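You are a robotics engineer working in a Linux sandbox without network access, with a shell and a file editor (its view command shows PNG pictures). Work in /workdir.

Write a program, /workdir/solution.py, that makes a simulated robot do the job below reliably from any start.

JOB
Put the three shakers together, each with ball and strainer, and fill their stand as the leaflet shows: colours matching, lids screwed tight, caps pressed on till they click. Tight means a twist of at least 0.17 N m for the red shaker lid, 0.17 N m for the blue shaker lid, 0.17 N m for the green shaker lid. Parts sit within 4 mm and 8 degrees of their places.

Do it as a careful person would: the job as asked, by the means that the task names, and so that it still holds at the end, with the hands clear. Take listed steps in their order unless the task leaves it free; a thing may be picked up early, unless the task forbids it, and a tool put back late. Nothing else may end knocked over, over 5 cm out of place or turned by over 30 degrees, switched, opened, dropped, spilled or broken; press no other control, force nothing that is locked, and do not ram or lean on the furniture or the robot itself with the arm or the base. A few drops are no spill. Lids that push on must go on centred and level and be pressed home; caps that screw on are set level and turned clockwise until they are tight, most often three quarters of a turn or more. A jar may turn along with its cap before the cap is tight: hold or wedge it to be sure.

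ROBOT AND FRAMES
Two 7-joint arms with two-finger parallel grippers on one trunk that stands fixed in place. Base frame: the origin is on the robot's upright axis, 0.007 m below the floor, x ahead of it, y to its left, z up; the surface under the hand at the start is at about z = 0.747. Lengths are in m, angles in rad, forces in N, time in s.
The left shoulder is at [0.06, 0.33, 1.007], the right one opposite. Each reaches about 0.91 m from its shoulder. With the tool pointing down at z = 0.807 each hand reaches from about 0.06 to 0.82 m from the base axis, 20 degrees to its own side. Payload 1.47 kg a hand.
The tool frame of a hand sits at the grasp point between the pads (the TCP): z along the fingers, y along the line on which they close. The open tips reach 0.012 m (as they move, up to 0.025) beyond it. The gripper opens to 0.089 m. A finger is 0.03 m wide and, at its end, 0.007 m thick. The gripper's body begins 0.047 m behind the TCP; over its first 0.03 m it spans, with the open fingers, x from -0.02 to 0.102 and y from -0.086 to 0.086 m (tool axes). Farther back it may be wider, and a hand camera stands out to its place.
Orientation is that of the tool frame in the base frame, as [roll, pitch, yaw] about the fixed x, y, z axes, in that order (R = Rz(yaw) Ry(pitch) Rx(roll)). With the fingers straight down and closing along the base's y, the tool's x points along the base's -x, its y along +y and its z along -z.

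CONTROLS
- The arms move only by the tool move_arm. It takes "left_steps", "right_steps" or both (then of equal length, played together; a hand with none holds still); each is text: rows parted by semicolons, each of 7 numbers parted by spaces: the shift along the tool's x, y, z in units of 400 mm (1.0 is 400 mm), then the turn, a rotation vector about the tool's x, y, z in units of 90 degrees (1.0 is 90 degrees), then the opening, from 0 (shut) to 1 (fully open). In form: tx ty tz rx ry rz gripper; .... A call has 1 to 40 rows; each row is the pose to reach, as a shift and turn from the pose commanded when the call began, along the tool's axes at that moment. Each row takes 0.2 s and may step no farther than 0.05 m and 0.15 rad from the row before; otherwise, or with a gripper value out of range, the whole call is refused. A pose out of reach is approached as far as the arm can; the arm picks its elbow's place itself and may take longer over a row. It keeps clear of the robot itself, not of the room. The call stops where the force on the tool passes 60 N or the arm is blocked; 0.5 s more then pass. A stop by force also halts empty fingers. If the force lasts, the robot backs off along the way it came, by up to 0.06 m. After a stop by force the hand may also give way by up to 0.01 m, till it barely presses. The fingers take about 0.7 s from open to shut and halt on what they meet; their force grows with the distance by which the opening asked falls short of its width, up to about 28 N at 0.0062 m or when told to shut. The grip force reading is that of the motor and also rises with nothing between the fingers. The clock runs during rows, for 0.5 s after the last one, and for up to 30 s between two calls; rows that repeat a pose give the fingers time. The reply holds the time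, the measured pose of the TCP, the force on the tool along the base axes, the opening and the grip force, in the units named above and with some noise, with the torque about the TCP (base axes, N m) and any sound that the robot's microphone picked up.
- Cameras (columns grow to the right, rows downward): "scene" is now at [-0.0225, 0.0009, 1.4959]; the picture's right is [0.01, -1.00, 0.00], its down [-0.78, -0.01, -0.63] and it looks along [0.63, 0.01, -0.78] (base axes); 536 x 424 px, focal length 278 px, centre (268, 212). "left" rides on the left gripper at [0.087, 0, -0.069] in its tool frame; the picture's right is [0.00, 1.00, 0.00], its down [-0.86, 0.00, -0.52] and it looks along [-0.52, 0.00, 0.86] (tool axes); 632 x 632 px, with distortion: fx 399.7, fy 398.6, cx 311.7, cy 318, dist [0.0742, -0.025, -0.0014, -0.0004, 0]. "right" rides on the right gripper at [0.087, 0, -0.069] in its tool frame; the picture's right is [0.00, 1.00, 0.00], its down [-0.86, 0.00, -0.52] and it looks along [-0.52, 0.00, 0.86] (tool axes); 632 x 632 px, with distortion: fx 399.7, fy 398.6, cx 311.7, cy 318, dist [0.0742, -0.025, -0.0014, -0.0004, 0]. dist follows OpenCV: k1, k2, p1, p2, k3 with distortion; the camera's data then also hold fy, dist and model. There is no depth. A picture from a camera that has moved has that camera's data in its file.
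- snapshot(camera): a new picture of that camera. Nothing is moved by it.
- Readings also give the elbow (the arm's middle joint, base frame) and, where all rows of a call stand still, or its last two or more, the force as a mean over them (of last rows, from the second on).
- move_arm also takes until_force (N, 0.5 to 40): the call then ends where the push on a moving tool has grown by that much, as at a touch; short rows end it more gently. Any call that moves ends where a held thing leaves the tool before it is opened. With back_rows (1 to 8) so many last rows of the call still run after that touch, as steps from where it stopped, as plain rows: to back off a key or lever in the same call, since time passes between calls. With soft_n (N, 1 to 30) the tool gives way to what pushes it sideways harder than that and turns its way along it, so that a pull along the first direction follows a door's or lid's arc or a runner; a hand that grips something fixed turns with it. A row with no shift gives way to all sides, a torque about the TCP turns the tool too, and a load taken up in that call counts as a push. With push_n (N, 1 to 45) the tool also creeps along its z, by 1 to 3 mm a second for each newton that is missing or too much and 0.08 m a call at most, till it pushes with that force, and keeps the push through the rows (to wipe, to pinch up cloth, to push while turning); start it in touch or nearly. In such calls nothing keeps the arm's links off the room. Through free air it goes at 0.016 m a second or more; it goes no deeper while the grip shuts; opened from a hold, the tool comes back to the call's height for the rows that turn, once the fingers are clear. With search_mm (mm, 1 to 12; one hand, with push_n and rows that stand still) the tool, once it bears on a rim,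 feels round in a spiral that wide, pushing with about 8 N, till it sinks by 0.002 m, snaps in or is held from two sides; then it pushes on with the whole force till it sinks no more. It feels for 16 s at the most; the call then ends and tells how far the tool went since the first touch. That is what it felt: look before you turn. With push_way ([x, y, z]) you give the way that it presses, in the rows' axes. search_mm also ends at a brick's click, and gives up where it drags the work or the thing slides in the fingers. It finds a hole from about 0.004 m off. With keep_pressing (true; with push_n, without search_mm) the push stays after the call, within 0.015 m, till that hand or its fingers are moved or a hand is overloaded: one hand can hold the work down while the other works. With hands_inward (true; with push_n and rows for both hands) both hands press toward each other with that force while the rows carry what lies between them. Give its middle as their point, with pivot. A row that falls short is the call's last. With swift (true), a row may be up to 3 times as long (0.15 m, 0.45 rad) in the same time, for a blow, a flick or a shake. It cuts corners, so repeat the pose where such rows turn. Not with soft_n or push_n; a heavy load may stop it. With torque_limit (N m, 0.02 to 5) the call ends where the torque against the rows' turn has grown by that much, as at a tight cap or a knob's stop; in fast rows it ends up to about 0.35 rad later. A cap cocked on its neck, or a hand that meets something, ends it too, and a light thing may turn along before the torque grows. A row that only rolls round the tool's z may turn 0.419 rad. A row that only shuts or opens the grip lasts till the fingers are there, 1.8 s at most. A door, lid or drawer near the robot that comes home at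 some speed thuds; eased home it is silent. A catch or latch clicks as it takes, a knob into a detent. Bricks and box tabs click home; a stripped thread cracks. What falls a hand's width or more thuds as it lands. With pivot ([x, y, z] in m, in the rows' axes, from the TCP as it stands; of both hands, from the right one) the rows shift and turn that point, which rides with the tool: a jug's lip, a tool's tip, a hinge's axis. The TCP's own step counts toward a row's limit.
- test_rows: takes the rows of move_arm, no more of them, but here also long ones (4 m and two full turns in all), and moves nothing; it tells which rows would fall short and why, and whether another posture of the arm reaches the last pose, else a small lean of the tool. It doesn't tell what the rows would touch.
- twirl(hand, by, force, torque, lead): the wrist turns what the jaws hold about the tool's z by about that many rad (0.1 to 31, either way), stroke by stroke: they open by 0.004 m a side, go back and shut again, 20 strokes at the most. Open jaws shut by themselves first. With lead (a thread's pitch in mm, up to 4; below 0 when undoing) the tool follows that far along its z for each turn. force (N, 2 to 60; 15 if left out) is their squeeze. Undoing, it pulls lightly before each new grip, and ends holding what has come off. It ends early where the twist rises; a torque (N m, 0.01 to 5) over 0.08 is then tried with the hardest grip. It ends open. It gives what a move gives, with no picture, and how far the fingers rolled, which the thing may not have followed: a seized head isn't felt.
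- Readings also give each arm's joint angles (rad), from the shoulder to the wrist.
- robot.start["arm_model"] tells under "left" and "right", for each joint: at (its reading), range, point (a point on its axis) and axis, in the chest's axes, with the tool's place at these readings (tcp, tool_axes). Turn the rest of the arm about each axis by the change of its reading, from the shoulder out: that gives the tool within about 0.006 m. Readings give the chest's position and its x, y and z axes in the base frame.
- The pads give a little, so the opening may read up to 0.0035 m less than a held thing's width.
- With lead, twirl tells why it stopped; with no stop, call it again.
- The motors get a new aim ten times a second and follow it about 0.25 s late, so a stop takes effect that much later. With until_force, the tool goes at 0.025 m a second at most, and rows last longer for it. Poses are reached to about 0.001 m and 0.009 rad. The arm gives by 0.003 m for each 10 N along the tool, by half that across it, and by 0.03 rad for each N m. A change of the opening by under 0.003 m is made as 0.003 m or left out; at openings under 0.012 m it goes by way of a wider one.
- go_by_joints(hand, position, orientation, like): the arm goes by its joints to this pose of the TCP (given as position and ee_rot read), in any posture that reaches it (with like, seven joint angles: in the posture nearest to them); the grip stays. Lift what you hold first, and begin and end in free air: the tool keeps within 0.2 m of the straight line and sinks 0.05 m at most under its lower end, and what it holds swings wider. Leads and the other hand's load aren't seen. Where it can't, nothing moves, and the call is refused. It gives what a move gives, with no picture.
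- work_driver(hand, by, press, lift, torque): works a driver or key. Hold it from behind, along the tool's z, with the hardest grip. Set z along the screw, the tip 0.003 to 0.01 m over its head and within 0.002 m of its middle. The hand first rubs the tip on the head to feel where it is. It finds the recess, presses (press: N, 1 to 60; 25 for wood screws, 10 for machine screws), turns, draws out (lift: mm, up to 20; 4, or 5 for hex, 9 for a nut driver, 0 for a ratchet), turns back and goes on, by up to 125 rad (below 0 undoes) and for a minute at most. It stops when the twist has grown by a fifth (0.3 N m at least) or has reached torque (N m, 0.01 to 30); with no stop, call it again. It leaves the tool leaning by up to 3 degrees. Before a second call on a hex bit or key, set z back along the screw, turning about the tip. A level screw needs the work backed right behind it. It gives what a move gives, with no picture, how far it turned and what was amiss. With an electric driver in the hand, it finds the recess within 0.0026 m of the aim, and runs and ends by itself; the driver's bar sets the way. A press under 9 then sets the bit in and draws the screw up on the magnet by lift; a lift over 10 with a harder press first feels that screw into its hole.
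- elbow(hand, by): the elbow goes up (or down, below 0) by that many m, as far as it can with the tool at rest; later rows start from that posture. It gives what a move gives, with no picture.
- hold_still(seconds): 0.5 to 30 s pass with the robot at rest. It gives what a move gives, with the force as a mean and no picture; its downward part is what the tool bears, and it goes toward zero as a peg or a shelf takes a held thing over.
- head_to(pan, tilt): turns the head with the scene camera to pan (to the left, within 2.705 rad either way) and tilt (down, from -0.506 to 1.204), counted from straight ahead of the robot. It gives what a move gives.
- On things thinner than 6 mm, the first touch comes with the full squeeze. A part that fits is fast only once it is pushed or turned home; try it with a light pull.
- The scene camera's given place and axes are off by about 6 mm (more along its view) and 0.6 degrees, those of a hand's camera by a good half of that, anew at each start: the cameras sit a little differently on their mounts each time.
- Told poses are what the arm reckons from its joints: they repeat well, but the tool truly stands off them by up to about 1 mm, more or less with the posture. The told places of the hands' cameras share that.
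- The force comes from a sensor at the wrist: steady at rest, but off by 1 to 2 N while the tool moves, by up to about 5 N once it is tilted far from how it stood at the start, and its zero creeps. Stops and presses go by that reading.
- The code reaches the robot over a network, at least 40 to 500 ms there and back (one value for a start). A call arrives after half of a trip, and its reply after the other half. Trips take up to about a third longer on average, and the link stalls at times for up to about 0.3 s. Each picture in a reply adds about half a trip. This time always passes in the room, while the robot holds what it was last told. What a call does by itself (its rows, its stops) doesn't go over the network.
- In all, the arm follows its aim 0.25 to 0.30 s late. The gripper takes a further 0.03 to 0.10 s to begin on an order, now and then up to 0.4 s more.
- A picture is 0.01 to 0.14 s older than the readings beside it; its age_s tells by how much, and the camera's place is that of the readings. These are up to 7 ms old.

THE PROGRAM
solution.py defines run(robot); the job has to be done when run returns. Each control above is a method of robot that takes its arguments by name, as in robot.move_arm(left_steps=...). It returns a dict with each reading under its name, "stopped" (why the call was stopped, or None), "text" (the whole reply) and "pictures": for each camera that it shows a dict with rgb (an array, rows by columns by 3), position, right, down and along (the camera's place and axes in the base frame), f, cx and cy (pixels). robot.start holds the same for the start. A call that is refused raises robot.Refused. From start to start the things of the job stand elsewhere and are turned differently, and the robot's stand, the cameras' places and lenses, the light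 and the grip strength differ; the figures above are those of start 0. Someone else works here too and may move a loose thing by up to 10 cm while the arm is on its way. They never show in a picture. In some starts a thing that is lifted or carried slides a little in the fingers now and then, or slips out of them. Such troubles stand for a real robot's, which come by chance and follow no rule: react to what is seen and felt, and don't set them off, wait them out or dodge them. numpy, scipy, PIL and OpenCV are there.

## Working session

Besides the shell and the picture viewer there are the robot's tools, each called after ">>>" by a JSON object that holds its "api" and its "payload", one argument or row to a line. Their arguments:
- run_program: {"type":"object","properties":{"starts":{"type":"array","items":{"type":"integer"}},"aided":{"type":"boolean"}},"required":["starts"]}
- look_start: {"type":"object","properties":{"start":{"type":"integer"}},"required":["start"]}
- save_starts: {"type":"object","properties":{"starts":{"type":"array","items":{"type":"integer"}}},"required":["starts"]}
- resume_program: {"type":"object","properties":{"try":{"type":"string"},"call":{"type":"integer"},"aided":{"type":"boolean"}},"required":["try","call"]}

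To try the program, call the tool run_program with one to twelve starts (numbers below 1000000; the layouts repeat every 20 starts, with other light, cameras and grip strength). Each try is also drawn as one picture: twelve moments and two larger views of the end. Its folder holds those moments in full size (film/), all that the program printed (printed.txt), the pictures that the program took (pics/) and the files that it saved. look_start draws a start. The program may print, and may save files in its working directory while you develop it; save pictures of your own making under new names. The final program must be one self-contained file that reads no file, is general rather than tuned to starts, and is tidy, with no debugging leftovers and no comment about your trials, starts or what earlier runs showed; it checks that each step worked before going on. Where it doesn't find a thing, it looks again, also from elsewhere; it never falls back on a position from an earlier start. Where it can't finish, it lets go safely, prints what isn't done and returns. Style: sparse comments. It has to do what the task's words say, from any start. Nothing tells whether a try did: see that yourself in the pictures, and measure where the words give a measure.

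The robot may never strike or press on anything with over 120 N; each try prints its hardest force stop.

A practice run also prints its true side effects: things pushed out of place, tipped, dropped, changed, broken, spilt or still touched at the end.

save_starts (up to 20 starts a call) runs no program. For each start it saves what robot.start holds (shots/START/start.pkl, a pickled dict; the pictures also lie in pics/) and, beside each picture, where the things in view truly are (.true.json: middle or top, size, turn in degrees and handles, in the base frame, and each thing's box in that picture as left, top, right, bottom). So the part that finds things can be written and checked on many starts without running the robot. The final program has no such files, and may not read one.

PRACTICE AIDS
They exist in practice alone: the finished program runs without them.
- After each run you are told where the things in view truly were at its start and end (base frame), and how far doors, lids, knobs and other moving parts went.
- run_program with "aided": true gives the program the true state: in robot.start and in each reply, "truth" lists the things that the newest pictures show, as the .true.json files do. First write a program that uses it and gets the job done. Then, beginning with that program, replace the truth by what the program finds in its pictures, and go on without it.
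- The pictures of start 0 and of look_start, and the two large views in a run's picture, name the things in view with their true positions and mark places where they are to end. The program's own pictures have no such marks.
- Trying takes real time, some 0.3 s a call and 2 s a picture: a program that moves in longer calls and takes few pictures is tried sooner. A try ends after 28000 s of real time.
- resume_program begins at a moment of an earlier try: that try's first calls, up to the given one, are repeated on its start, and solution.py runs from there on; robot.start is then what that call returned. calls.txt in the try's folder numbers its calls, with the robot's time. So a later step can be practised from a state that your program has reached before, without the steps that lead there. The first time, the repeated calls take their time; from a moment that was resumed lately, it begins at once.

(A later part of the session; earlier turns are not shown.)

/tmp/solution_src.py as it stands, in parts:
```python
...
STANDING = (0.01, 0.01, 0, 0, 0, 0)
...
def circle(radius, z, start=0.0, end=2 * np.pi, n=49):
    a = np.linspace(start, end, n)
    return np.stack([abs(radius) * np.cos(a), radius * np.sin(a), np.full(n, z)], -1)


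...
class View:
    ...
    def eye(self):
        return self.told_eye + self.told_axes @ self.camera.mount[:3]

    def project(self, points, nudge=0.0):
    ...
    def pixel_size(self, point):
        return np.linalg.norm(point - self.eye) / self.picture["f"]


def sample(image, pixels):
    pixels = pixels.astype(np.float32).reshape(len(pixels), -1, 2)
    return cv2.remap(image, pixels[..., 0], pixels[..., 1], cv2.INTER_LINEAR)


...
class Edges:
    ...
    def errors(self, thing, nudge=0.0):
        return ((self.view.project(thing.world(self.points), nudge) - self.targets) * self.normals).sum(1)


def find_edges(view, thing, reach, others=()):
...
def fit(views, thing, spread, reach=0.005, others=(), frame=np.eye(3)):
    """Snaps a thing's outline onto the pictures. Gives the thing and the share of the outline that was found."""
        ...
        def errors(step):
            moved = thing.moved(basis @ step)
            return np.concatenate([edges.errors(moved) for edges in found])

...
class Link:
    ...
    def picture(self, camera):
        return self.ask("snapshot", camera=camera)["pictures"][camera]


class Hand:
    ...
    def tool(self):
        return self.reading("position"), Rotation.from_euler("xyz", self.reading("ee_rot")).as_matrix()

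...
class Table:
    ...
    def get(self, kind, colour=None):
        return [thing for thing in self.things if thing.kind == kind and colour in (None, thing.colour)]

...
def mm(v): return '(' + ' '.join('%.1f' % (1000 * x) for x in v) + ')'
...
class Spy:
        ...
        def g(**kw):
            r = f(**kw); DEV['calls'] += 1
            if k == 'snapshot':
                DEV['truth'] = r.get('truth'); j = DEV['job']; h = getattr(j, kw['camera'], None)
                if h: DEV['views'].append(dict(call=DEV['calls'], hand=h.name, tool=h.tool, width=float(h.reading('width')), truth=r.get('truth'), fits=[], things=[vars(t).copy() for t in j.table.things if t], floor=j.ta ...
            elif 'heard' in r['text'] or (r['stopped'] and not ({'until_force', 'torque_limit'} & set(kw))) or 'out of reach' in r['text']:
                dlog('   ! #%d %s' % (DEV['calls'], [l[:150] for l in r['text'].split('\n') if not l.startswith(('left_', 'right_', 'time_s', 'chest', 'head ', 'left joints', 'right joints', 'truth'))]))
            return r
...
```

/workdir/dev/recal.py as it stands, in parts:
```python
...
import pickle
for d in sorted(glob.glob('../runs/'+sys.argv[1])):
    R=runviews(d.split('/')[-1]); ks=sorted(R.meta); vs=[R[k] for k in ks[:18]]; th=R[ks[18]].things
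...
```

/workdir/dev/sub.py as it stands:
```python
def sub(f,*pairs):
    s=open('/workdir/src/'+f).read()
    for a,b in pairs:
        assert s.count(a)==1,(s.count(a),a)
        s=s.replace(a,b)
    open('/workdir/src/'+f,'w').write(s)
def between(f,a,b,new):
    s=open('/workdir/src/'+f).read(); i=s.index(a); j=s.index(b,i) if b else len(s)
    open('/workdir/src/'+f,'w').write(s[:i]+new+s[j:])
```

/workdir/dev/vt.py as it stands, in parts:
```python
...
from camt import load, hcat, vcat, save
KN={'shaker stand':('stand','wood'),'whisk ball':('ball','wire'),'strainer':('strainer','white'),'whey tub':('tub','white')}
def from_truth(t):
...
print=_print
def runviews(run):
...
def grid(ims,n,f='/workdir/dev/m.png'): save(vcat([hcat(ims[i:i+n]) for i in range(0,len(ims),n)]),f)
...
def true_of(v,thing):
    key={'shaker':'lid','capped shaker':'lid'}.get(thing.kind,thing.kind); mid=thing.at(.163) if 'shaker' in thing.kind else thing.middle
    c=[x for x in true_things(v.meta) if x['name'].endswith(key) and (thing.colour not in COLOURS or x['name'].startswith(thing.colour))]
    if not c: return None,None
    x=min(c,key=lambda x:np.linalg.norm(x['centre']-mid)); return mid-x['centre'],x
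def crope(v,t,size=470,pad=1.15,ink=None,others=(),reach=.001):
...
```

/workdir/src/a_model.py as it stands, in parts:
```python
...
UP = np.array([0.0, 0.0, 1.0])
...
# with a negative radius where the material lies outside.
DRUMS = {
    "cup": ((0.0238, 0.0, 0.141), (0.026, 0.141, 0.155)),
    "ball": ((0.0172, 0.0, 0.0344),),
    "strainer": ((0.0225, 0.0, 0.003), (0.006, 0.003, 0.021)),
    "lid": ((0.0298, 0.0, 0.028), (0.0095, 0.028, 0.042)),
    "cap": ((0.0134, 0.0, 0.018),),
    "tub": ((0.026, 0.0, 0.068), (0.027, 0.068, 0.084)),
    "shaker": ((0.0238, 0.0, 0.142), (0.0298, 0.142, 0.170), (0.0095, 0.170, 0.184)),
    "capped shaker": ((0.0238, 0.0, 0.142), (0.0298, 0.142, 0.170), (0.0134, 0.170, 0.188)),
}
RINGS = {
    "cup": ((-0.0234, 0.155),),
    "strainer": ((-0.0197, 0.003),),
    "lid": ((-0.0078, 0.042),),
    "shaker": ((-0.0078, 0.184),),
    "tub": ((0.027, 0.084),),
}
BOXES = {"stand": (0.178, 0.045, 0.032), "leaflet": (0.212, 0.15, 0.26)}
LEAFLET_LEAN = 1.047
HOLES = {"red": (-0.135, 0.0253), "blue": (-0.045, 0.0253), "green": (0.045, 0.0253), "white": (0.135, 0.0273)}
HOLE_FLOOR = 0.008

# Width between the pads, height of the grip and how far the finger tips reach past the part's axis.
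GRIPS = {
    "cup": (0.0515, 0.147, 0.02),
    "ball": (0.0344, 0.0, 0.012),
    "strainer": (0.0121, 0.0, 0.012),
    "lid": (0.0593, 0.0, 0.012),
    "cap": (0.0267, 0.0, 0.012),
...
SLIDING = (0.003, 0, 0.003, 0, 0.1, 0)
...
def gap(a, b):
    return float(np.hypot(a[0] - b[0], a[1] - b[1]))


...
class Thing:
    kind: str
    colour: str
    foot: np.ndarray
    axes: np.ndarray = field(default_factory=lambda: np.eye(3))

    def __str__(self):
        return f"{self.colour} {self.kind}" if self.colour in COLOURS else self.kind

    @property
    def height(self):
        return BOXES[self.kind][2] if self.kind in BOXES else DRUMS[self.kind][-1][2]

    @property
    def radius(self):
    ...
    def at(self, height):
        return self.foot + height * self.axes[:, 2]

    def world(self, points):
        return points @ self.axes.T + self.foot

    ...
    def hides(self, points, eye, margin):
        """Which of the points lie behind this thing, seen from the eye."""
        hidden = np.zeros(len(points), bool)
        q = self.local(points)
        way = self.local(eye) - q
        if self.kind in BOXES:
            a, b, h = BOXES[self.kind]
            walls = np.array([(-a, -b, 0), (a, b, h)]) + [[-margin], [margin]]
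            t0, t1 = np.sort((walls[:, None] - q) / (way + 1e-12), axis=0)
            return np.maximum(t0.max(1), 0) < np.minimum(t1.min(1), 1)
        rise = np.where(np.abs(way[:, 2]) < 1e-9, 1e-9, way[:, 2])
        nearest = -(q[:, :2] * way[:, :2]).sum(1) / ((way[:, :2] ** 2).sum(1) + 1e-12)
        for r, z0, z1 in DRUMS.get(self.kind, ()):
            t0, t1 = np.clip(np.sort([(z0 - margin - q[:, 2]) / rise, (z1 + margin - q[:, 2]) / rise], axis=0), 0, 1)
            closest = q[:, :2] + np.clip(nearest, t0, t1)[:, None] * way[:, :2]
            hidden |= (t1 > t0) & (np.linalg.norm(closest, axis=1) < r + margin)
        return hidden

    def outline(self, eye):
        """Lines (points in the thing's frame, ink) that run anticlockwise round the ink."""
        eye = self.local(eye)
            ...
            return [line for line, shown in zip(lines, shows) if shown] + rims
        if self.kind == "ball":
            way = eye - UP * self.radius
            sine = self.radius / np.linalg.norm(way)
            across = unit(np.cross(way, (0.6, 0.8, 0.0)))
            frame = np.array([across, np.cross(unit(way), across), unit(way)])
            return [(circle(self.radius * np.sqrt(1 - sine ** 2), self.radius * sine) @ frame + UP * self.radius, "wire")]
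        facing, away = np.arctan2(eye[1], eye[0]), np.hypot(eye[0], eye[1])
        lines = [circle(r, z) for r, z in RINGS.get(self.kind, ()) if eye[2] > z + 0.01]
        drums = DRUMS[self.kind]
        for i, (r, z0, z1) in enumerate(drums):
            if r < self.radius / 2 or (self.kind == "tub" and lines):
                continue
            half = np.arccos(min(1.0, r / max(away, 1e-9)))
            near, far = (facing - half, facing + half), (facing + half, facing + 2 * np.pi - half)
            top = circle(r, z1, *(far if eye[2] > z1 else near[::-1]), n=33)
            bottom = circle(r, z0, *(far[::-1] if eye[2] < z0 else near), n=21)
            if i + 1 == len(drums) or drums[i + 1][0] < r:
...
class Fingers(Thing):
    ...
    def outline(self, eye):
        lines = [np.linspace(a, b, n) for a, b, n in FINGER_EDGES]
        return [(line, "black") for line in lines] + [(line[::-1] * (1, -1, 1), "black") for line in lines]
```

View /workdir/dev/m.png

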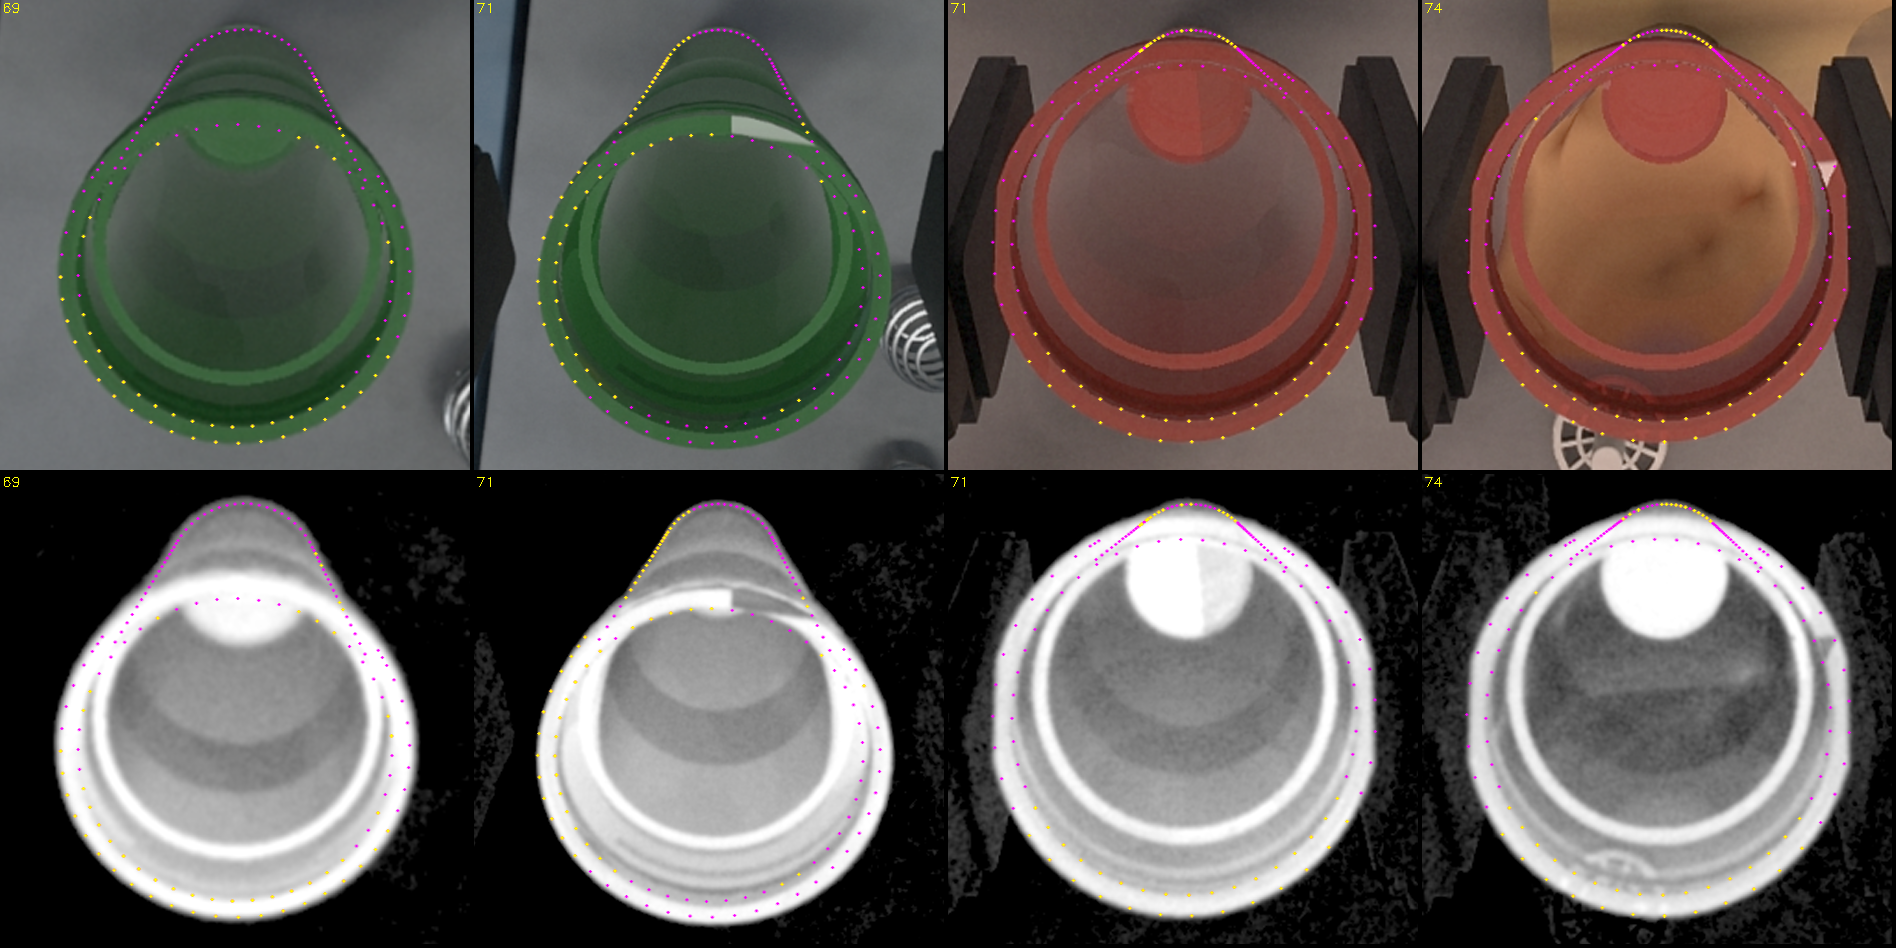

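```bash
cd /workdir/dev && cat > t10.py <<'E'
from vt import *
import matplotlib; matplotlib.use('Agg')
E
python3 t10.py 2>&1 | tail -1; cat > t10.py <<'E'
from vt import *
ims=[]
for run,k in (('018_start27',69),('018_start0',50),('018_start43',50),('018_start41',69)):
    R=runviews(run)
    while k not in R.meta: k+=1
    v=R[k]; t=v.fits[0][1]; s,q=fit([v],t,STANDING); e,x=true_of(v,s); print(run,k,q,x['size'],mm(e))
    # unwrap about the axis at several heights
    row=[]
    for z in (0.0,0.004,0.142,0.155):
        n=330; g=(np.mgrid[:n,:n].T-n/2)*0.0002; P=np.dstack([-g[...,1],-g[...,0],np.full((n,n),z)])+s.foot
        im=sample((255*(v.picture['rgb']/255.)**(1/1.6)).astype('u1'),v.project(P))
        for r in {0.:(.0238,),.004:(.021,),.142:(.0205,.0225),.155:(.0234,.026)}[z]:
            for a in np.linspace(0,6.28,48): cv2.circle(im,(int(8*(n/2+r/.0002*np.cos(a))),int(8*(n/2+r/.0002*np.sin(a)))),6,(255,255,0),-1,cv2.LINE_AA,3)
        row.append(im)
    ims+=row
grid(ims,4)
E
python3 t10.py
```

```text
ModuleNotFoundError: No module named 'matplotlib'
018_start27 69 0.39552238805970147 [0.052, 0.052, 0.155] (-1.3 -0.1 -1.1)
018_start0 50 0.5746268656716418 [0.052, 0.052, 0.155] (0.5 -0.2 0.2)
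018_start43 50 0.8432835820895522 [0.052, 0.052, 0.155] (0.2 -0.2 0.6)
018_start41 69 0.4406779661016949 [0.052, 0.052, 0.155] (-0.3 0.5 -0.4)
```

View /workdir/dev/m.png

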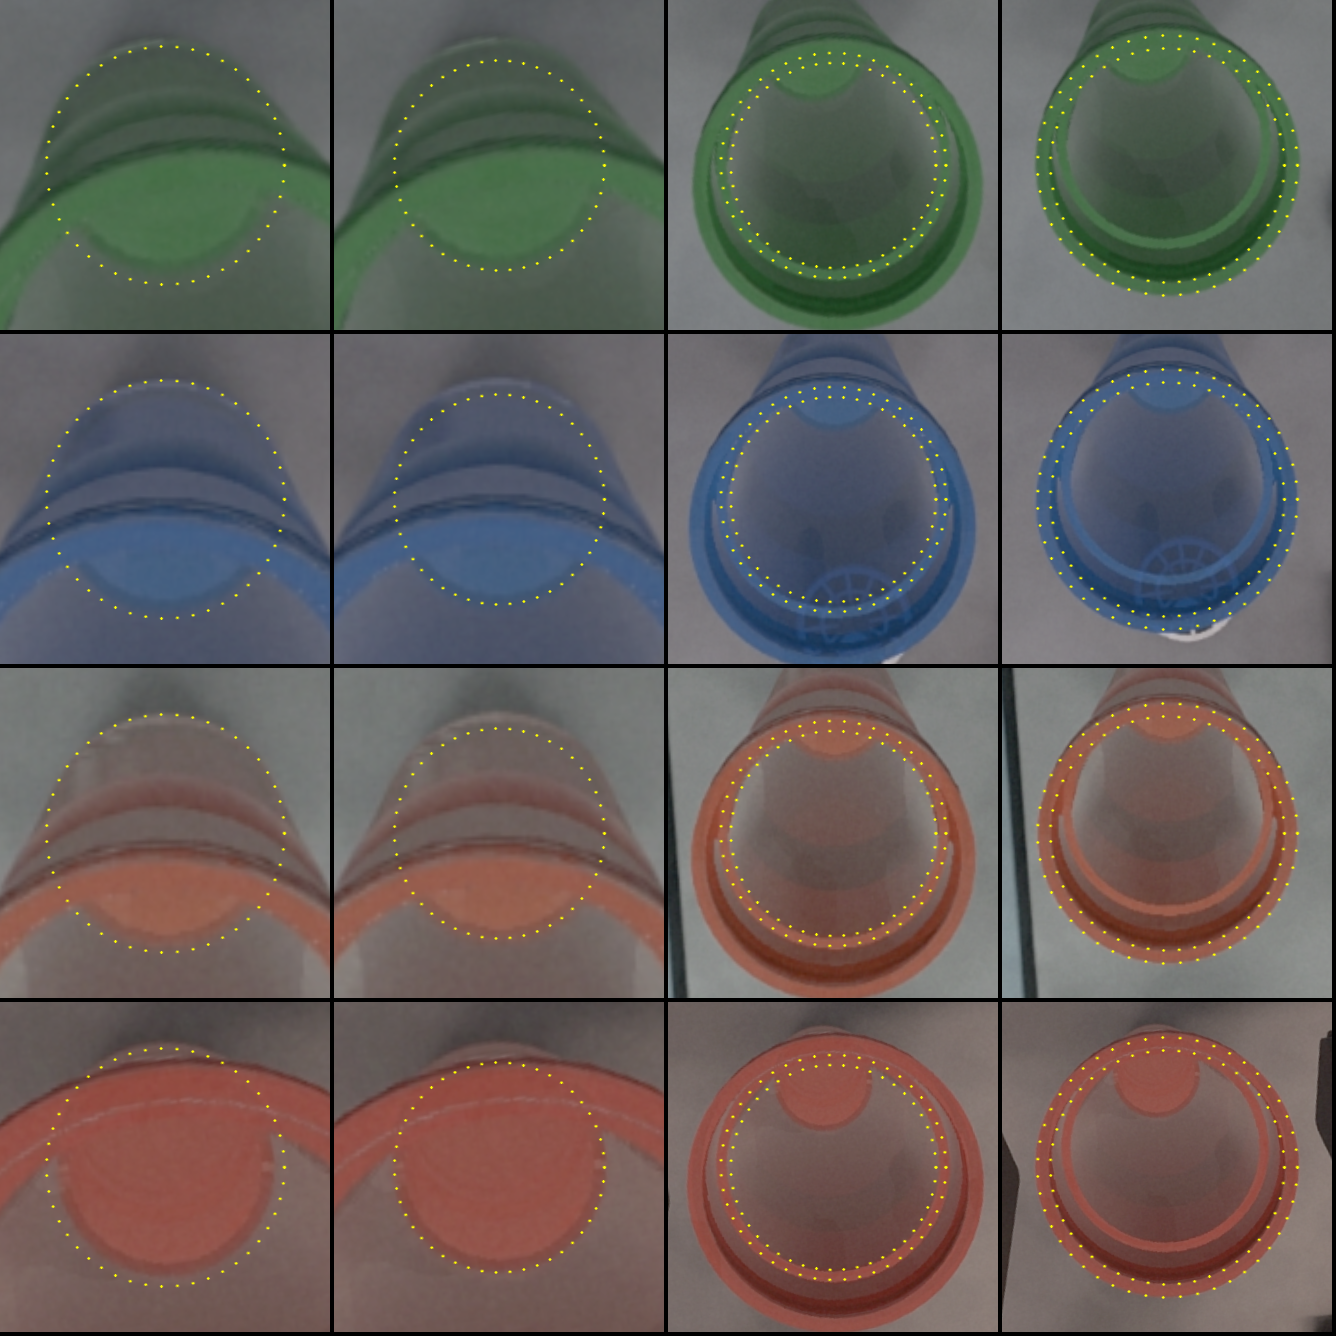

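```bash
cd /workdir/dev && cat > e.py <<'E'
from sub import *
sub('a_model.py',('''"cup": ((-0.0234, 0.155),),''','''"cup": ((-0.0234, 0.155), (-0.0205, 0.142), (0.0208, 0.004)),'''),
("""    axes: np.ndarray = field(default_factory=lambda: np.eye(3))
""","""    axes: np.ndarray = field(default_factory=lambda: np.eye(3))
    contents: tuple = ()
"""),
("""            hidden |= (t1 > t0) & (np.linalg.norm(closest, axis=1) < r + margin)
""","""            hidden |= (t1 > t0) & (np.linalg.norm(closest, axis=1) < r + margin)
        if self.kind == "cup":
            at_mouth = q + way * ((self.height - q[:, 2]) / rise)[:, None]
            hidden &= np.maximum(np.hypot(*at_mouth.T[:2]), np.hypot(*q.T[:2])) > BORE
"""),
("""        lines = [circle(r, z) for r, z in RINGS.get(self.kind, ()) if eye[2] > z + 0.01]
""","""        lines = [circle(r, z) for r, z in RINGS.get(self.kind, ())[:3 - len(self.contents)] if eye[2] > z + 0.01]
"""),
("HOLE_FLOOR = 0.008\n","HOLE_FLOOR = 0.008\nBORE = 0.0212\n"))
E
python3 e.py; cat > t10.py <<'E'
from vt import *
from collections import defaultdict
res=defaultdict(list); err=defaultdict(list)
for d in sorted(glob.glob('../runs/'+sys.argv[1])):
    R=runviews(d.split('/')[-1])
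    for k in sorted(R.meta)[18:]:
        v=R[k]; R.pop(k)
        for tag,t in v.fits:
            if t.kind=='ball' or tag!='seen' or (len(sys.argv)>2 and t.kind not in sys.argv[2:]): continue
            e,x=true_of(v,t)
            if e is None or np.linalg.norm(e)>.008 or x['tilt']>0: continue
            if t.kind=='cup' and not t.contents:
                nb=sum(u.kind=='ball' for u in v.things); ns=sum(u.kind=='strainer' for u in v.things); t.contents=(1,)*((nb==0)+(ns==0))
            oth=[u for u in v.things if np.linalg.norm(u.foot-t.foot)>.01]
            t.foot=t.foot-UP*e[2]
            s,q=fit([v],t,(.01,.01,float(__import__('os').environ.get('SZ',.0003)),0,0,.1*(t.kind=='stand')),.005,oth)
            e,x=true_of(v,s); a=v.tool[1][:,1]; fw=np.array([-a[1],a[0],0])
            stage='side' if v.tool[1][2,2]>-.1 else 'shut' if abs(v.width-GRIPS[t.kind][0])<.004 and gap(v.tool[0],t.foot)<.03 else 'near' if np.linalg.norm(v.tool[0]-t.at(t.height))<.032 else 'hover'
            err[t.kind,len(t.contents),stage].append((e@fw*1e3,e@a*1e3,e[2]*1e3,q))
            lines=s.outline(v.eye)
            for line,ink in lines:
                u=replace(s); u.outline=lambda eye:[(line,ink)]
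                E=find_edges(v,u,.0015,oth)
                if E.looked>5 and len(E.points)>2 and t.kind!='stand':
                    r=-E.errors(s)*v.pixel_size(s.world(line).mean(0))*1e3
                    res[t.kind,len(t.contents),round(float(np.hypot(*line[0,:2])),4),round(float(line[:,2].min()),3),round(float(line[:,2].max()),3)].append((np.median(r),np.median(abs(r-np.median(r))),len(r)/E.looked,E.looked))
np.set_printoptions(precision=2,suppress=True)
for k in sorted(res): a=np.array(res[k]); print(k,len(a),np.median(a,0),'sd %.2f'%a[:,0].std())
for k in sorted(err): a=np.array(err[k]); print(k,len(a),a.mean(0),a.std(0)[:3],'minq %.2f'%a[:,3].min())
E
python3 t10.py '018*'
```

```text
('cup', 0, 0.0205, 0.142, 0.142) 88 [-0.55  0.08  1.   32.  ] sd 0.17
('cup', 0, 0.0208, 0.004, 0.004) 30 [ 0.37  0.22  1.   27.  ] sd 0.22
('cup', 0, 0.0234, 0.155, 0.155) 88 [-0.    0.1   0.98 48.  ] sd 0.07
('cup', 0, 0.0238, 0.0, 0.0) 59 [ 0.39  0.13  1.   20.  ] sd 0.29
('cup', 0, 0.0238, 0.0, 0.141) 108 [ 0.29  0.16  1.   16.  ] sd 0.22
('cup', 0, 0.026, 0.155, 0.155) 88 [ 0.09  0.05  1.   32.  ] sd 0.13
('cup', 1, 0.0205, 0.142, 0.142) 18 [-0.73  0.1   1.   48.  ] sd 0.12
('cup', 1, 0.0234, 0.155, 0.155) 18 [ 0.    0.08  1.   48.  ] sd 0.10
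('cup', 1, 0.0238, 0.0, 0.141) 4 [-0.01  0.24  1.    8.  ] sd 0.30
('cup', 1, 0.026, 0.155, 0.155) 18 [ 0.2  0.1  1.  32. ] sd 0.15
('cup', 2, 0.0234, 0.155, 0.155) 20 [-0.02  0.09  1.   48.  ] sd 0.08
('cup', 2, 0.0238, 0.0, 0.0) 5 [ 0.36  0.1   1.   20.  ] sd 0.18
('cup', 2, 0.0238, 0.0, 0.141) 34 [ 0.22  0.18  1.   14.  ] sd 0.26
('cup', 2, 0.026, 0.155, 0.155) 20 [ 0.13  0.04  1.   32.  ] sd 0.12
('lid', 0, 0.0078, 0.042, 0.042) 15 [ 0.12  0.12  1.   48.  ] sd 0.09
('lid', 0, 0.0298, 0.0, 0.0) 15 [ 0.05  0.07  1.   20.  ] sd 0.10
('lid', 0, 0.0298, 0.028, 0.028) 15 [-1.41  0.18  1.   26.  ] sd 0.46
('shaker', 0, 0.0078, 0.184, 0.184) 15 [ 0.02  0.07  1.   48.  ] sd 0.09
('shaker', 0, 0.0238, 0.0, 0.0) 6 [ 0.41  0.15  0.88 20.  ] sd 0.77
('shaker', 0, 0.0238, 0.0, 0.142) 30 [ 0.2   0.11  1.   14.  ] sd 0.35
('shaker', 0, 0.0298, 0.17, 0.17) 14 [-0.7   0.3   0.39 32.  ] sd 0.37
('strainer', 0, 0.0197, 0.003, 0.003) 54 [ 0.07  0.06  1.   29.  ] sd 0.09
('strainer', 0, 0.0225, 0.0, 0.0) 51 [ 0.02  0.12  1.   17.  ] sd 0.12
('strainer', 0, 0.0225, 0.003, 0.003) 46 [-0.02  0.11  1.   14.  ] sd 0.17
('cup', 0, 'hover') 43 [ 0.04 -0.12  0.81  0.65] [0.6  0.4  0.36] minq 0.45
('cup', 0, 'near') 25 [ 0.29 -0.11  1.2   0.74] [0.61 0.41 0.43] minq 0.55
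('cup', 0, 'shut') 20 [0.23 0.02 1.02 0.69] [0.57 0.39 0.4 ] minq 0.50
('cup', 1, 'hover') 18 [-0.07 -0.17  0.57  0.6 ] [0.57 0.36 0.3 ] minq 0.48
('cup', 2, 'hover') 10 [-0.07 -0.45  0.91  0.87] [0.44 0.66 0.35] minq 0.68
('cup', 2, 'near') 5 [ 0.01 -0.67  0.92  0.88] [0.37 0.51 0.57] minq 0.82
('cup', 2, 'shut') 5 [-0.12 -0.65  0.58  0.81] [0.61 0.6  0.41] minq 0.70
('lid', 0, 'near') 10 [-0.69  0.37  0.05  0.68] [0.41 0.27 0.34] minq 0.50
('lid', 0, 'shut') 5 [-0.86  0.3  -0.13  0.67] [0.48 0.47 0.45] minq 0.51
('shaker', 0, 'near') 9 [ 0.36 -0.5   0.11  0.51] [2.29 0.4  0.13] minq 0.28
('shaker', 0, 'shut') 2 [-0.59 -1.05  0.47  0.7 ] [0.61 0.07 0.11] minq 0.54
('shaker', 0, 'side') 12 [-1.16 -0.08 -0.11  0.76] [0.73 0.53 0.19] minq 0.60
('stand', 0, 'hover') 27 [-0.01 -0.07  0.24  0.98] [0.69 0.45 0.29] minq 0.73
('strainer', 0, 'hover') 18 [-0.48 -0.25 -0.13  0.99] [0.45 0.42 0.15] minq 0.94
('strainer', 0, 'near') 18 [-0.62 -0.26  0.    0.97] [0.47 0.41 0.2 ] minq 0.88
('strainer', 0, 'shut') 18 [-0.61 -0.08  0.02  0.91] [0.44 0.51 0.08] minq 0.40
```

```bash
cd /workdir/dev && cat > e.py <<'E'
from sub import *
between('a_model.py','DRUMS = {','BOXES = ','''DRUMS = {
    "cup": ((0.024, 0.0, 0.141), (0.0261, 0.141, 0.155)),
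    "ball": ((0.0172, 0.0, 0.0344),),
    "strainer": ((0.0225, 0.0, 0.003), (0.006, 0.003, 0.021)),
    "lid": ((0.0298, 0.0, 0.026), (0.0095, 0.026, 0.042)),
    "cap": ((0.0134, 0.0, 0.018),),
    "tub": ((0.026, 0.0, 0.068), (0.027, 0.068, 0.084)),
    "shaker": ((0.024, 0.0, 0.142), (0.0298, 0.142, 0.168), (0.0095, 0.168, 0.184)),
    "capped shaker": ((0.024, 0.0, 0.142), (0.0298, 0.142, 0.168), (0.0134, 0.168, 0.188)),
}
RINGS = {
    "cup": ((-0.0234, 0.155), (-0.021, 0.142), (0.0211, 0.004)),
    "strainer": ((-0.01965, 0.003),),
    "lid": ((-0.0077, 0.042),),
    "shaker": ((-0.0077, 0.184),),
    "tub": ((0.027, 0.084),),
}
''')
sub('a_model.py',("BORE = 0.0212","BORE = 0.0215"))
E
python3 e.py; SZ=0.001 python3 t10.py '018*'
```

```text
('cup', 0, 0.021, 0.142, 0.142) 88 [-0.05  0.06  1.   31.  ] sd 0.10
('cup', 0, 0.0211, 0.004, 0.004) 30 [ 0.1  0.2  1.  28. ] sd 0.24
('cup', 0, 0.0234, 0.155, 0.155) 88 [ 0.01  0.1   0.98 48.  ] sd 0.09
('cup', 0, 0.024, 0.0, 0.0) 59 [ 0.14  0.12  1.   20.  ] sd 0.21
('cup', 0, 0.024, 0.0, 0.141) 108 [ 0.1   0.15  1.   16.  ] sd 0.17
('cup', 0, 0.0261, 0.155, 0.155) 88 [-0.03  0.05  1.   32.  ] sd 0.06
('cup', 1, 0.021, 0.142, 0.142) 18 [-0.07  0.07  1.   48.  ] sd 0.09
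('cup', 1, 0.0234, 0.155, 0.155) 18 [ 0.08  0.11  1.   48.  ] sd 0.07
('cup', 1, 0.024, 0.0, 0.141) 4 [-0.25  0.3   1.    8.  ] sd 0.33
('cup', 1, 0.0261, 0.155, 0.155) 18 [ 0.04  0.08  1.   32.  ] sd 0.09
('cup', 2, 0.0234, 0.155, 0.155) 20 [ 0.02  0.08  1.   48.  ] sd 0.05
('cup', 2, 0.024, 0.0, 0.0) 5 [ 0.08  0.07  1.   20.  ] sd 0.11
('cup', 2, 0.024, 0.0, 0.141) 34 [ 0.03  0.17  1.   14.  ] sd 0.25
('cup', 2, 0.0261, 0.155, 0.155) 20 [ 0.01  0.04  1.   32.  ] sd 0.03
('lid', 0, 0.0077, 0.042, 0.042) 15 [ 0.05  0.14  0.98 48.  ] sd 0.10
('lid', 0, 0.0298, 0.0, 0.0) 15 [ 0.02  0.07  1.   20.  ] sd 0.06
('lid', 0, 0.0298, 0.026, 0.026) 15 [-0.    0.22  1.   26.  ] sd 0.63
('shaker', 0, 0.0077, 0.184, 0.184) 15 [ 0.05  0.1   1.   48.  ] sd 0.07
('shaker', 0, 0.024, 0.0, 0.0) 7 [ 1.66  0.18  0.7  20.  ] sd 0.88
('shaker', 0, 0.024, 0.0, 0.142) 30 [ 0.15  0.13  1.   15.  ] sd 0.26
('shaker', 0, 0.0298, 0.168, 0.168) 17 [-0.16  0.12  1.   32.  ] sd 0.07
('strainer', 0, 0.0197, 0.003, 0.003) 54 [ 0.04  0.06  1.   29.  ] sd 0.08
('strainer', 0, 0.0225, 0.0, 0.0) 51 [ 0.01  0.1   1.   17.  ] sd 0.11
('strainer', 0, 0.0225, 0.003, 0.003) 46 [-0.02  0.11  1.   14.  ] sd 0.14
('cup', 0, 'hover') 43 [ 0.2  -0.12  1.35  0.93] [0.66 0.38 0.59] minq 0.81
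('cup', 0, 'near') 25 [ 0.3  -0.11  1.2   0.92] [0.6  0.41 0.56] minq 0.83
('cup', 0, 'shut') 20 [0.33 0.04 1.16 0.94] [0.61 0.36 0.53] minq 0.83
('cup', 1, 'hover') 18 [-0.08 -0.16  1.03  0.95] [0.54 0.35 0.66] minq 0.85
('cup', 2, 'hover') 10 [ 0.08 -0.45  1.32  0.94] [0.42 0.64 0.66] minq 0.88
('cup', 2, 'near') 5 [ 0.03 -0.67  0.95  0.91] [0.41 0.51 0.69] minq 0.87
('cup', 2, 'shut') 5 [ 0.   -0.64  0.77  0.91] [0.68 0.57 0.67] minq 0.79
('lid', 0, 'near') 10 [-0.53  0.37  0.28  0.86] [0.31 0.29 0.33] minq 0.56
('lid', 0, 'shut') 5 [-0.8   0.28 -0.01  0.69] [0.51 0.49 0.56] minq 0.45
('shaker', 0, 'near') 9 [ 0.3  -0.51  0.28  0.68] [2.14 0.46 0.48] minq 0.29
('shaker', 0, 'shut') 2 [-0.51 -1.02  0.74  0.76] [0.48 0.08 0.3 ] minq 0.68
('shaker', 0, 'side') 12 [-0.71 -0.11 -0.57  0.87] [0.64 0.5  0.69] minq 0.54
('stand', 0, 'hover') 27 [-0.02 -0.09  0.53  0.98] [0.69 0.43 0.48] minq 0.80
('strainer', 0, 'hover') 18 [-0.51 -0.25 -0.22  0.99] [0.52 0.41 0.46] minq 0.94
('strainer', 0, 'near') 18 [-0.57 -0.26  0.14  0.98] [0.53 0.41 0.51] minq 0.88
('strainer', 0, 'shut') 18 [-0.49 -0.1   0.25  0.92] [0.49 0.5  0.43] minq 0.43
```

```bash
cd /workdir/dev && cat > e.py <<'E'
from sub import *
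sub('a_model.py',("(0.0261, 0.141, 0.155)","(0.02625, 0.141, 0.155)"),("((-0.0234, 0.155), (-0.021, 0.142), (0.0211, 0.004))","((-0.0235, 0.155), (-0.0212, 0.142), (0.0212, 0.004))"))
E
python3 e.py; cat > t11.py <<'E'
from vt import *
ims=[]
for d in sorted(glob.glob('../runs/'+sys.argv[1])):
    R=runviews(d.split('/')[-1]); ks=sorted(R.meta); out=[]; ref=None
    for k0,k in zip(ks[17:],ks[18:]):
        tags=[f[0] for f in R.meta[k]['fits']]
        if 'held' not in tags: continue
        v=R[k]; t=v.fits[0][1]
        if t.kind not in sys.argv[2:]: continue
        if 'held' not in [f[0] for f in R.meta[k0]['fits']]:
            v0=R[k0]; t0=v0.fits[0][1]
            if t0.kind=='cup': t0.contents=(1,1) if not any(u.kind=='ball' for u in v.things) else ()
            t0,q0=fit([v0],t0,(.01,.01,.001,0,0,0),.003); p,A=v0.tool; ref=replace(t0,foot=(t0.foot-p)@A,axes=A.T@t0.axes)
        p,A=v.tool; t=replace(ref,foot=p+A@ref.foot,axes=A@ref.axes)
        s,q=fit([v],t,SLIDING,.006,frame=A); e,x=true_of(v,s); e0,_=true_of(v,t); a=A[:,1]; B=np.array([[-a[1],a[0],0],a,UP]).T
        if e is None: continue
        print(d[-2:],k,t.kind,'t%.1f'%np.arccos(-A[2,2]),'y %.1f'%(1000*(ref.at(GRIPS[t.kind][1]))[1]),'prior',mm(e0@B),'fit',mm(e@B),'dfoot',mm((s.foot-t.foot)@B),'lean %.1f'%np.degrees(s.lean),x['tilt'],'q%.2f'%q)
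        if np.linalg.norm(e0)>.0025 or np.linalg.norm(e)>.0025: ims.append(crope(v,s,315))
grid(ims[:18],6)
E
python3 t11.py '018*' cup lid shaker
```

```text
t0 57 cup t0.4 y 0.4 prior (0.2 -0.2 1.5) fit (-0.6 -0.2 0.8) dfoot (-1.1 -0.0 -0.8) lean 0.5 0 q0.75
t0 71 cup t0.0 y 0.2 prior (-0.2 0.3 0.5) fit (-0.4 0.3 0.2) dfoot (0.2 -0.0 -0.3) lean 0.3 0 q0.80
t0 86 cup t0.2 y 0.1 prior (1.6 -0.3 5.1) fit (-0.5 -0.3 0.7) dfoot (-0.2 -0.0 -4.4) lean 1.4 2 q0.72
t0 194 cup t0.0 y -0.1 prior (0.3 0.1 0.0) fit (0.4 0.1 0.4) dfoot (0.2 0.0 0.4) lean 0.2 0 q0.86
t0 212 lid t0.0 y 0.0 prior (-1.0 0.4 -0.5) fit (-0.1 0.4 0.4) dfoot (0.1 0.0 1.0) lean 2.0 0 q0.75
27 61 cup t0.2 y -0.2 prior (0.5 0.8 1.3) fit (-0.3 0.8 1.0) dfoot (-1.3 -0.0 -0.3) lean 0.3 0 q0.71
41 74 cup t0.6 y -0.0 prior (0.4 0.6 0.8) fit (0.3 0.6 0.7) dfoot (-0.2 0.0 -0.1) lean 0.3 0 q0.99
41 80 cup t0.6 y -0.0 prior (-0.4 0.1 1.1) fit (-0.2 0.1 1.1) dfoot (0.0 0.0 0.0) lean 1.8 2 q0.98
41 86 cup t0.6 y -0.0 prior (-0.1 0.4 1.2) fit (-0.3 0.4 1.2) dfoot (-0.4 0.0 0.1) lean 1.6 2 q0.97
42 57 cup t0.6 y 0.1 prior (-0.5 -0.5 1.2) fit (-0.4 -0.5 1.0) dfoot (-0.1 0.0 -0.2) lean 0.3 0 q0.93
42 73 cup t0.2 y 0.1 prior (-0.0 0.3 1.1) fit (-0.8 0.3 0.7) dfoot (-1.2 -0.0 -0.4) lean 0.4 0 q0.80
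42 87 cup t0.0 y 0.3 prior (-0.6 0.1 0.3) fit (-0.7 0.1 0.4) dfoot (-0.5 -0.0 0.1) lean 0.2 0 q0.92
43 57 cup t0.4 y 0.1 prior (-0.2 0.0 -0.1) fit (-0.3 0.0 -0.3) dfoot (-0.1 -0.0 -0.2) lean 0.2 0 q0.83
43 63 cup t0.4 y 0.1 prior (0.2 0.0 0.2) fit (-0.3 0.0 0.3) dfoot (-0.8 -0.0 0.0) lean 0.3 0 q0.77
43 78 cup t0.4 y 0.2 prior (0.0 0.5 -0.2) fit (-0.9 0.5 -0.7) dfoot (-1.5 -0.0 -0.5) lean 0.7 0 q0.75
43 93 cup t0.6 y -0.1 prior (-0.1 0.6 0.3) fit (-0.4 0.6 -0.0) dfoot (-0.5 -0.0 -0.3) lean 0.2 0 q0.81
44 57 cup t0.4 y -0.3 prior (0.9 -0.4 1.4) fit (-0.1 -0.4 0.5) dfoot (-1.5 0.0 -0.9) lean 0.7 0 q0.83
44 71 cup t0.2 y 0.4 prior (0.7 0.6 1.7) fit (-0.4 0.6 1.1) dfoot (-1.9 -0.0 -0.6) lean 0.9 1 q0.77
44 86 cup t0.2 y -0.2 prior (1.1 -0.6 1.8) fit (1.0 -0.6 1.4) dfoot (0.0 -0.0 -0.4) lean 0.4 0 q0.92
45 57 cup t0.8 y 0.1 prior (-0.3 0.2 1.3) fit (-0.1 0.2 1.1) dfoot (0.4 0.0 -0.1) lean 0.1 0 q0.88
45 73 cup t0.8 y 0.1 prior (0.6 0.0 0.3) fit (0.5 0.0 0.4) dfoot (0.0 -0.0 0.1) lean 0.0 0 q0.88
45 91 cup t0.4 y -0.4 prior (0.7 -0.8 1.3) fit (-0.3 -0.8 0.6) dfoot (-1.5 -0.0 -0.7) lean 0.7 0 q0.58
45 213 cup t0.2 y -0.1 prior (0.7 0.4 0.5) fit (0.6 0.4 1.0) dfoot (-0.1 -0.0 0.6) lean 0.2 0 q0.75
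45 232 lid t0.0 y -0.4 prior (0.1 -1.1 0.0) fit (0.1 -1.1 0.3) dfoot (0.0 -0.0 0.3) lean 0.3 0 q0.79
58 104 cup t0.8 y 0.1 prior (-0.2 -0.4 0.7) fit (-0.1 -0.4 0.8) dfoot (0.2 -0.0 0.1) lean 0.2 0 q0.85
58 118 cup t0.2 y -0.2 prior (-0.7 -0.3 0.7) fit (-0.8 -0.3 0.8) dfoot (-0.4 0.0 0.1) lean 0.2 0 q0.68
58 133 cup t0.6 y -0.0 prior (-1.1 -0.2 1.3) fit (-0.6 -0.2 1.2) dfoot (0.3 0.0 -0.1) lean 0.3 0 q1.00
58 253 cup t0.6 y 0.1 prior (-0.4 -0.9 0.5) fit (-0.2 -0.9 0.6) dfoot (0.4 -0.0 0.2) lean 0.2 0 q0.96
58 270 lid t0.0 y -0.2 prior (-1.4 -0.0 -1.0) fit (-0.4 -0.0 0.0) dfoot (0.3 0.0 1.1) lean 1.9 0 q0.61
58 310 shaker t0.6 y -0.0 prior (-0.6 -1.2 1.9) fit (-0.7 -1.2 1.1) dfoot (1.3 0.0 -0.8) lean 0.7 0 q0.87
58 326 cup t0.2 y 0.2 prior (-0.5 -0.7 1.4) fit (-0.4 -0.7 1.5) dfoot (0.0 -0.0 0.1) lean 0.1 0 q0.86
58 344 lid t0.0 y 0.0 prior (-0.3 0.2 0.6) fit (-0.1 0.2 0.4) dfoot (-0.5 -0.0 -0.1) lean 2.0 0 q0.57
58 382 shaker t0.2 y 0.1 prior (0.1 -0.9 -0.3) fit (-0.9 -0.9 -1.1) dfoot (-2.1 0.0 -0.8) lean 0.1 0 q0.53
58 397 cup t0.0 y -0.0 prior (-0.3 -1.2 -0.5) fit (-0.4 -1.2 -0.5) dfoot (-0.4 0.0 0.1) lean 0.3 0 q0.92
58 415 lid t0.0 y -0.0 prior (-1.4 -0.1 -1.4) fit (-0.9 -0.1 -0.1) dfoot (-0.1 0.0 1.3) lean 2.0 0 q0.59
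```

```bash
cd /workdir/dev && grep -E "shaker|lid" ../runs/018_start58/log.txt | cut -c1-110 | head -24; cat > t8.py <<'E'
from vt import *
a=[]
for run,k in (('018_start58',266),('018_start0',208),('018_start58',281),('018_start0',230),('018_start45',251),('018_start58',300),('018_start42',179),('018_start42',191)):
    R=runviews(run)
    while k not in R.meta: k+=1
    v=R[k]; t=v.fits[0][1]; s,q=fit([v],t,(.01,.01,.001,0,0,0)); print(k,t,q)
    a.append(crope(v,t if t.kind=='strainer' else s,pad=1.3))
grid(a,4)
E
python3 t8.py; grep -E "strainer|above" ../runs/018_start42/log.txt | cut -c1-110 | tail -12
```

```text
red lid [ 0.604 -0.361] -> red cup [ 0.48 -0.04] right t0.0 y-0.1 0.6 |#258 482s
   #263 seen red lid d(-0.6 0.0) q0.73 err(-1.4 -1.2 0.2) tt0
   #265 seen red lid d(0.6 -0.1) q0.63 err(-0.9 -1.3 0.2) tt0
   #267 seen red lid d(-0.1 -0.4) q0.67 err(-0.9 -0.6 0.2) tt0
   held #270 red lid d(-0.6 0.0 -1.2) lean0.7 q0.66 err(-1.0 -1.4 -1.5) tt0
   seat #275 red lid d(-1.1 1.3 -2.2) lean2.1 q0.84 err(-1.2 -0.9 -2.0) tt0
   #280 seen red shaker d(-1.6 1.8) q0.59 err(-0.6 1.0 5.7) tt0
   #282 seen red shaker d(-0.5 0.2) q0.85 err(-1.1 1.1 5.7) tt0
   #284 seen red shaker d(-0.2 -0.6) q0.79 err(-1.3 0.5 5.7) tt0
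   #287 seen red shaker d(2.4 -0.2) q0.55 err(1.0 0.3 5.7) tt0
   seat #294 red shaker d(-3.0 5.8 -3.4) lean1.4 q0.46 err(-1.3 -2.5 -3.7) tt1
red shaker [ 0.483 -0.042] -> stand [0.797 0.05 ] left t0.6 y-0.7 -0.4 |#298 603s
   #300 seen red shaker d(-1.5 0.7) q0.28 err(4.5 -4.0 -0.3) tt0
>> #300 the red shaker has moved
red shaker [ 0.478 -0.039] -> stand [0.797 0.05 ] left t0.6 y-0.7 -0.4 |#300 607s
   #302 seen red shaker d(-2.2 2.1) q0.72 err(-0.9 0.1 -0.3) tt0
   #304 seen red shaker d(0.2 0.3) q0.68 err(-0.7 0.5 -0.3) tt0
   #306 seen red shaker d(-0.7 -1.1) q0.82 err(-1.4 0.4 -0.3) tt0
   held #310 red shaker d(-0.2 0.0 -1.0) lean0.2 q0.81 err(-1.4 0.9 -0.5) tt0
   seat #316 red shaker d(5.5 -0.1 -2.1) lean1.7 q0.97 err(1.7 -0.4 -2.4) tt0
blue lid [ 0.598 -0.176] -> blue cup [ 0.48 -0.04] right t0.0 y-0.1 0.6 |#332 654s
   #337 seen blue lid d(-0.3 0.1) q0.75 err(-0.7 -0.4 0.2) tt0
   #339 seen blue lid d(-0.2 -0.2) q0.76 err(-0.9 -0.5 0.2) tt0
   #341 seen blue lid d(0.6 -0.7) q0.74 err(-1.3 -0.3 0.2) tt0
267 red lid 0.6829268292682927
208 red lid 0.5121951219512195
282 red shaker 0.9782608695652174
230 red shaker 0.5857142857142857
251 red shaker 0.5857142857142857
300 red shaker 0.275
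179 strainer 0.71875
191 strainer 0.8387096774193549
   seat #170 strainer d(3.1 1.8 6.4) lean6.6 q0.71 err(1.6 2.8 7.1) tt0
strainer [ 0.468 -0.047] -> green cup [0.702 0.04 ] left t0.4 y-0.7 -0.4 |#170 321s
   #172 seen strainer d(0.4 0.3) q1.00 err(-0.4 0.8 0.8) tt0
   #174 seen strainer d(0.2 0.0) q0.98 err(-0.2 0.8 0.8) tt0
   #176 seen strainer d(0.2 0.3) q1.00 err(-0.0 1.1 0.8) tt0
   held #179 strainer d(0.4 -0.0 5.4) lean3.0 q0.93 err(1.2 1.3 6.3) tt0
   set above 5.4 |#182 342s
   held #185 strainer d(-0.1 0.0 1.2) lean1.3 q0.83 err(0.7 1.5 7.1) tt1
   set above 4.9 |#188 350s
   held #191 strainer d(0.1 0.0 1.5) lean0.7 q0.90 err(1.0 1.3 7.5) tt1
   set above 6.5 |#194 359s
<run_path>.Trouble: the strainer doesn't go into its place
```

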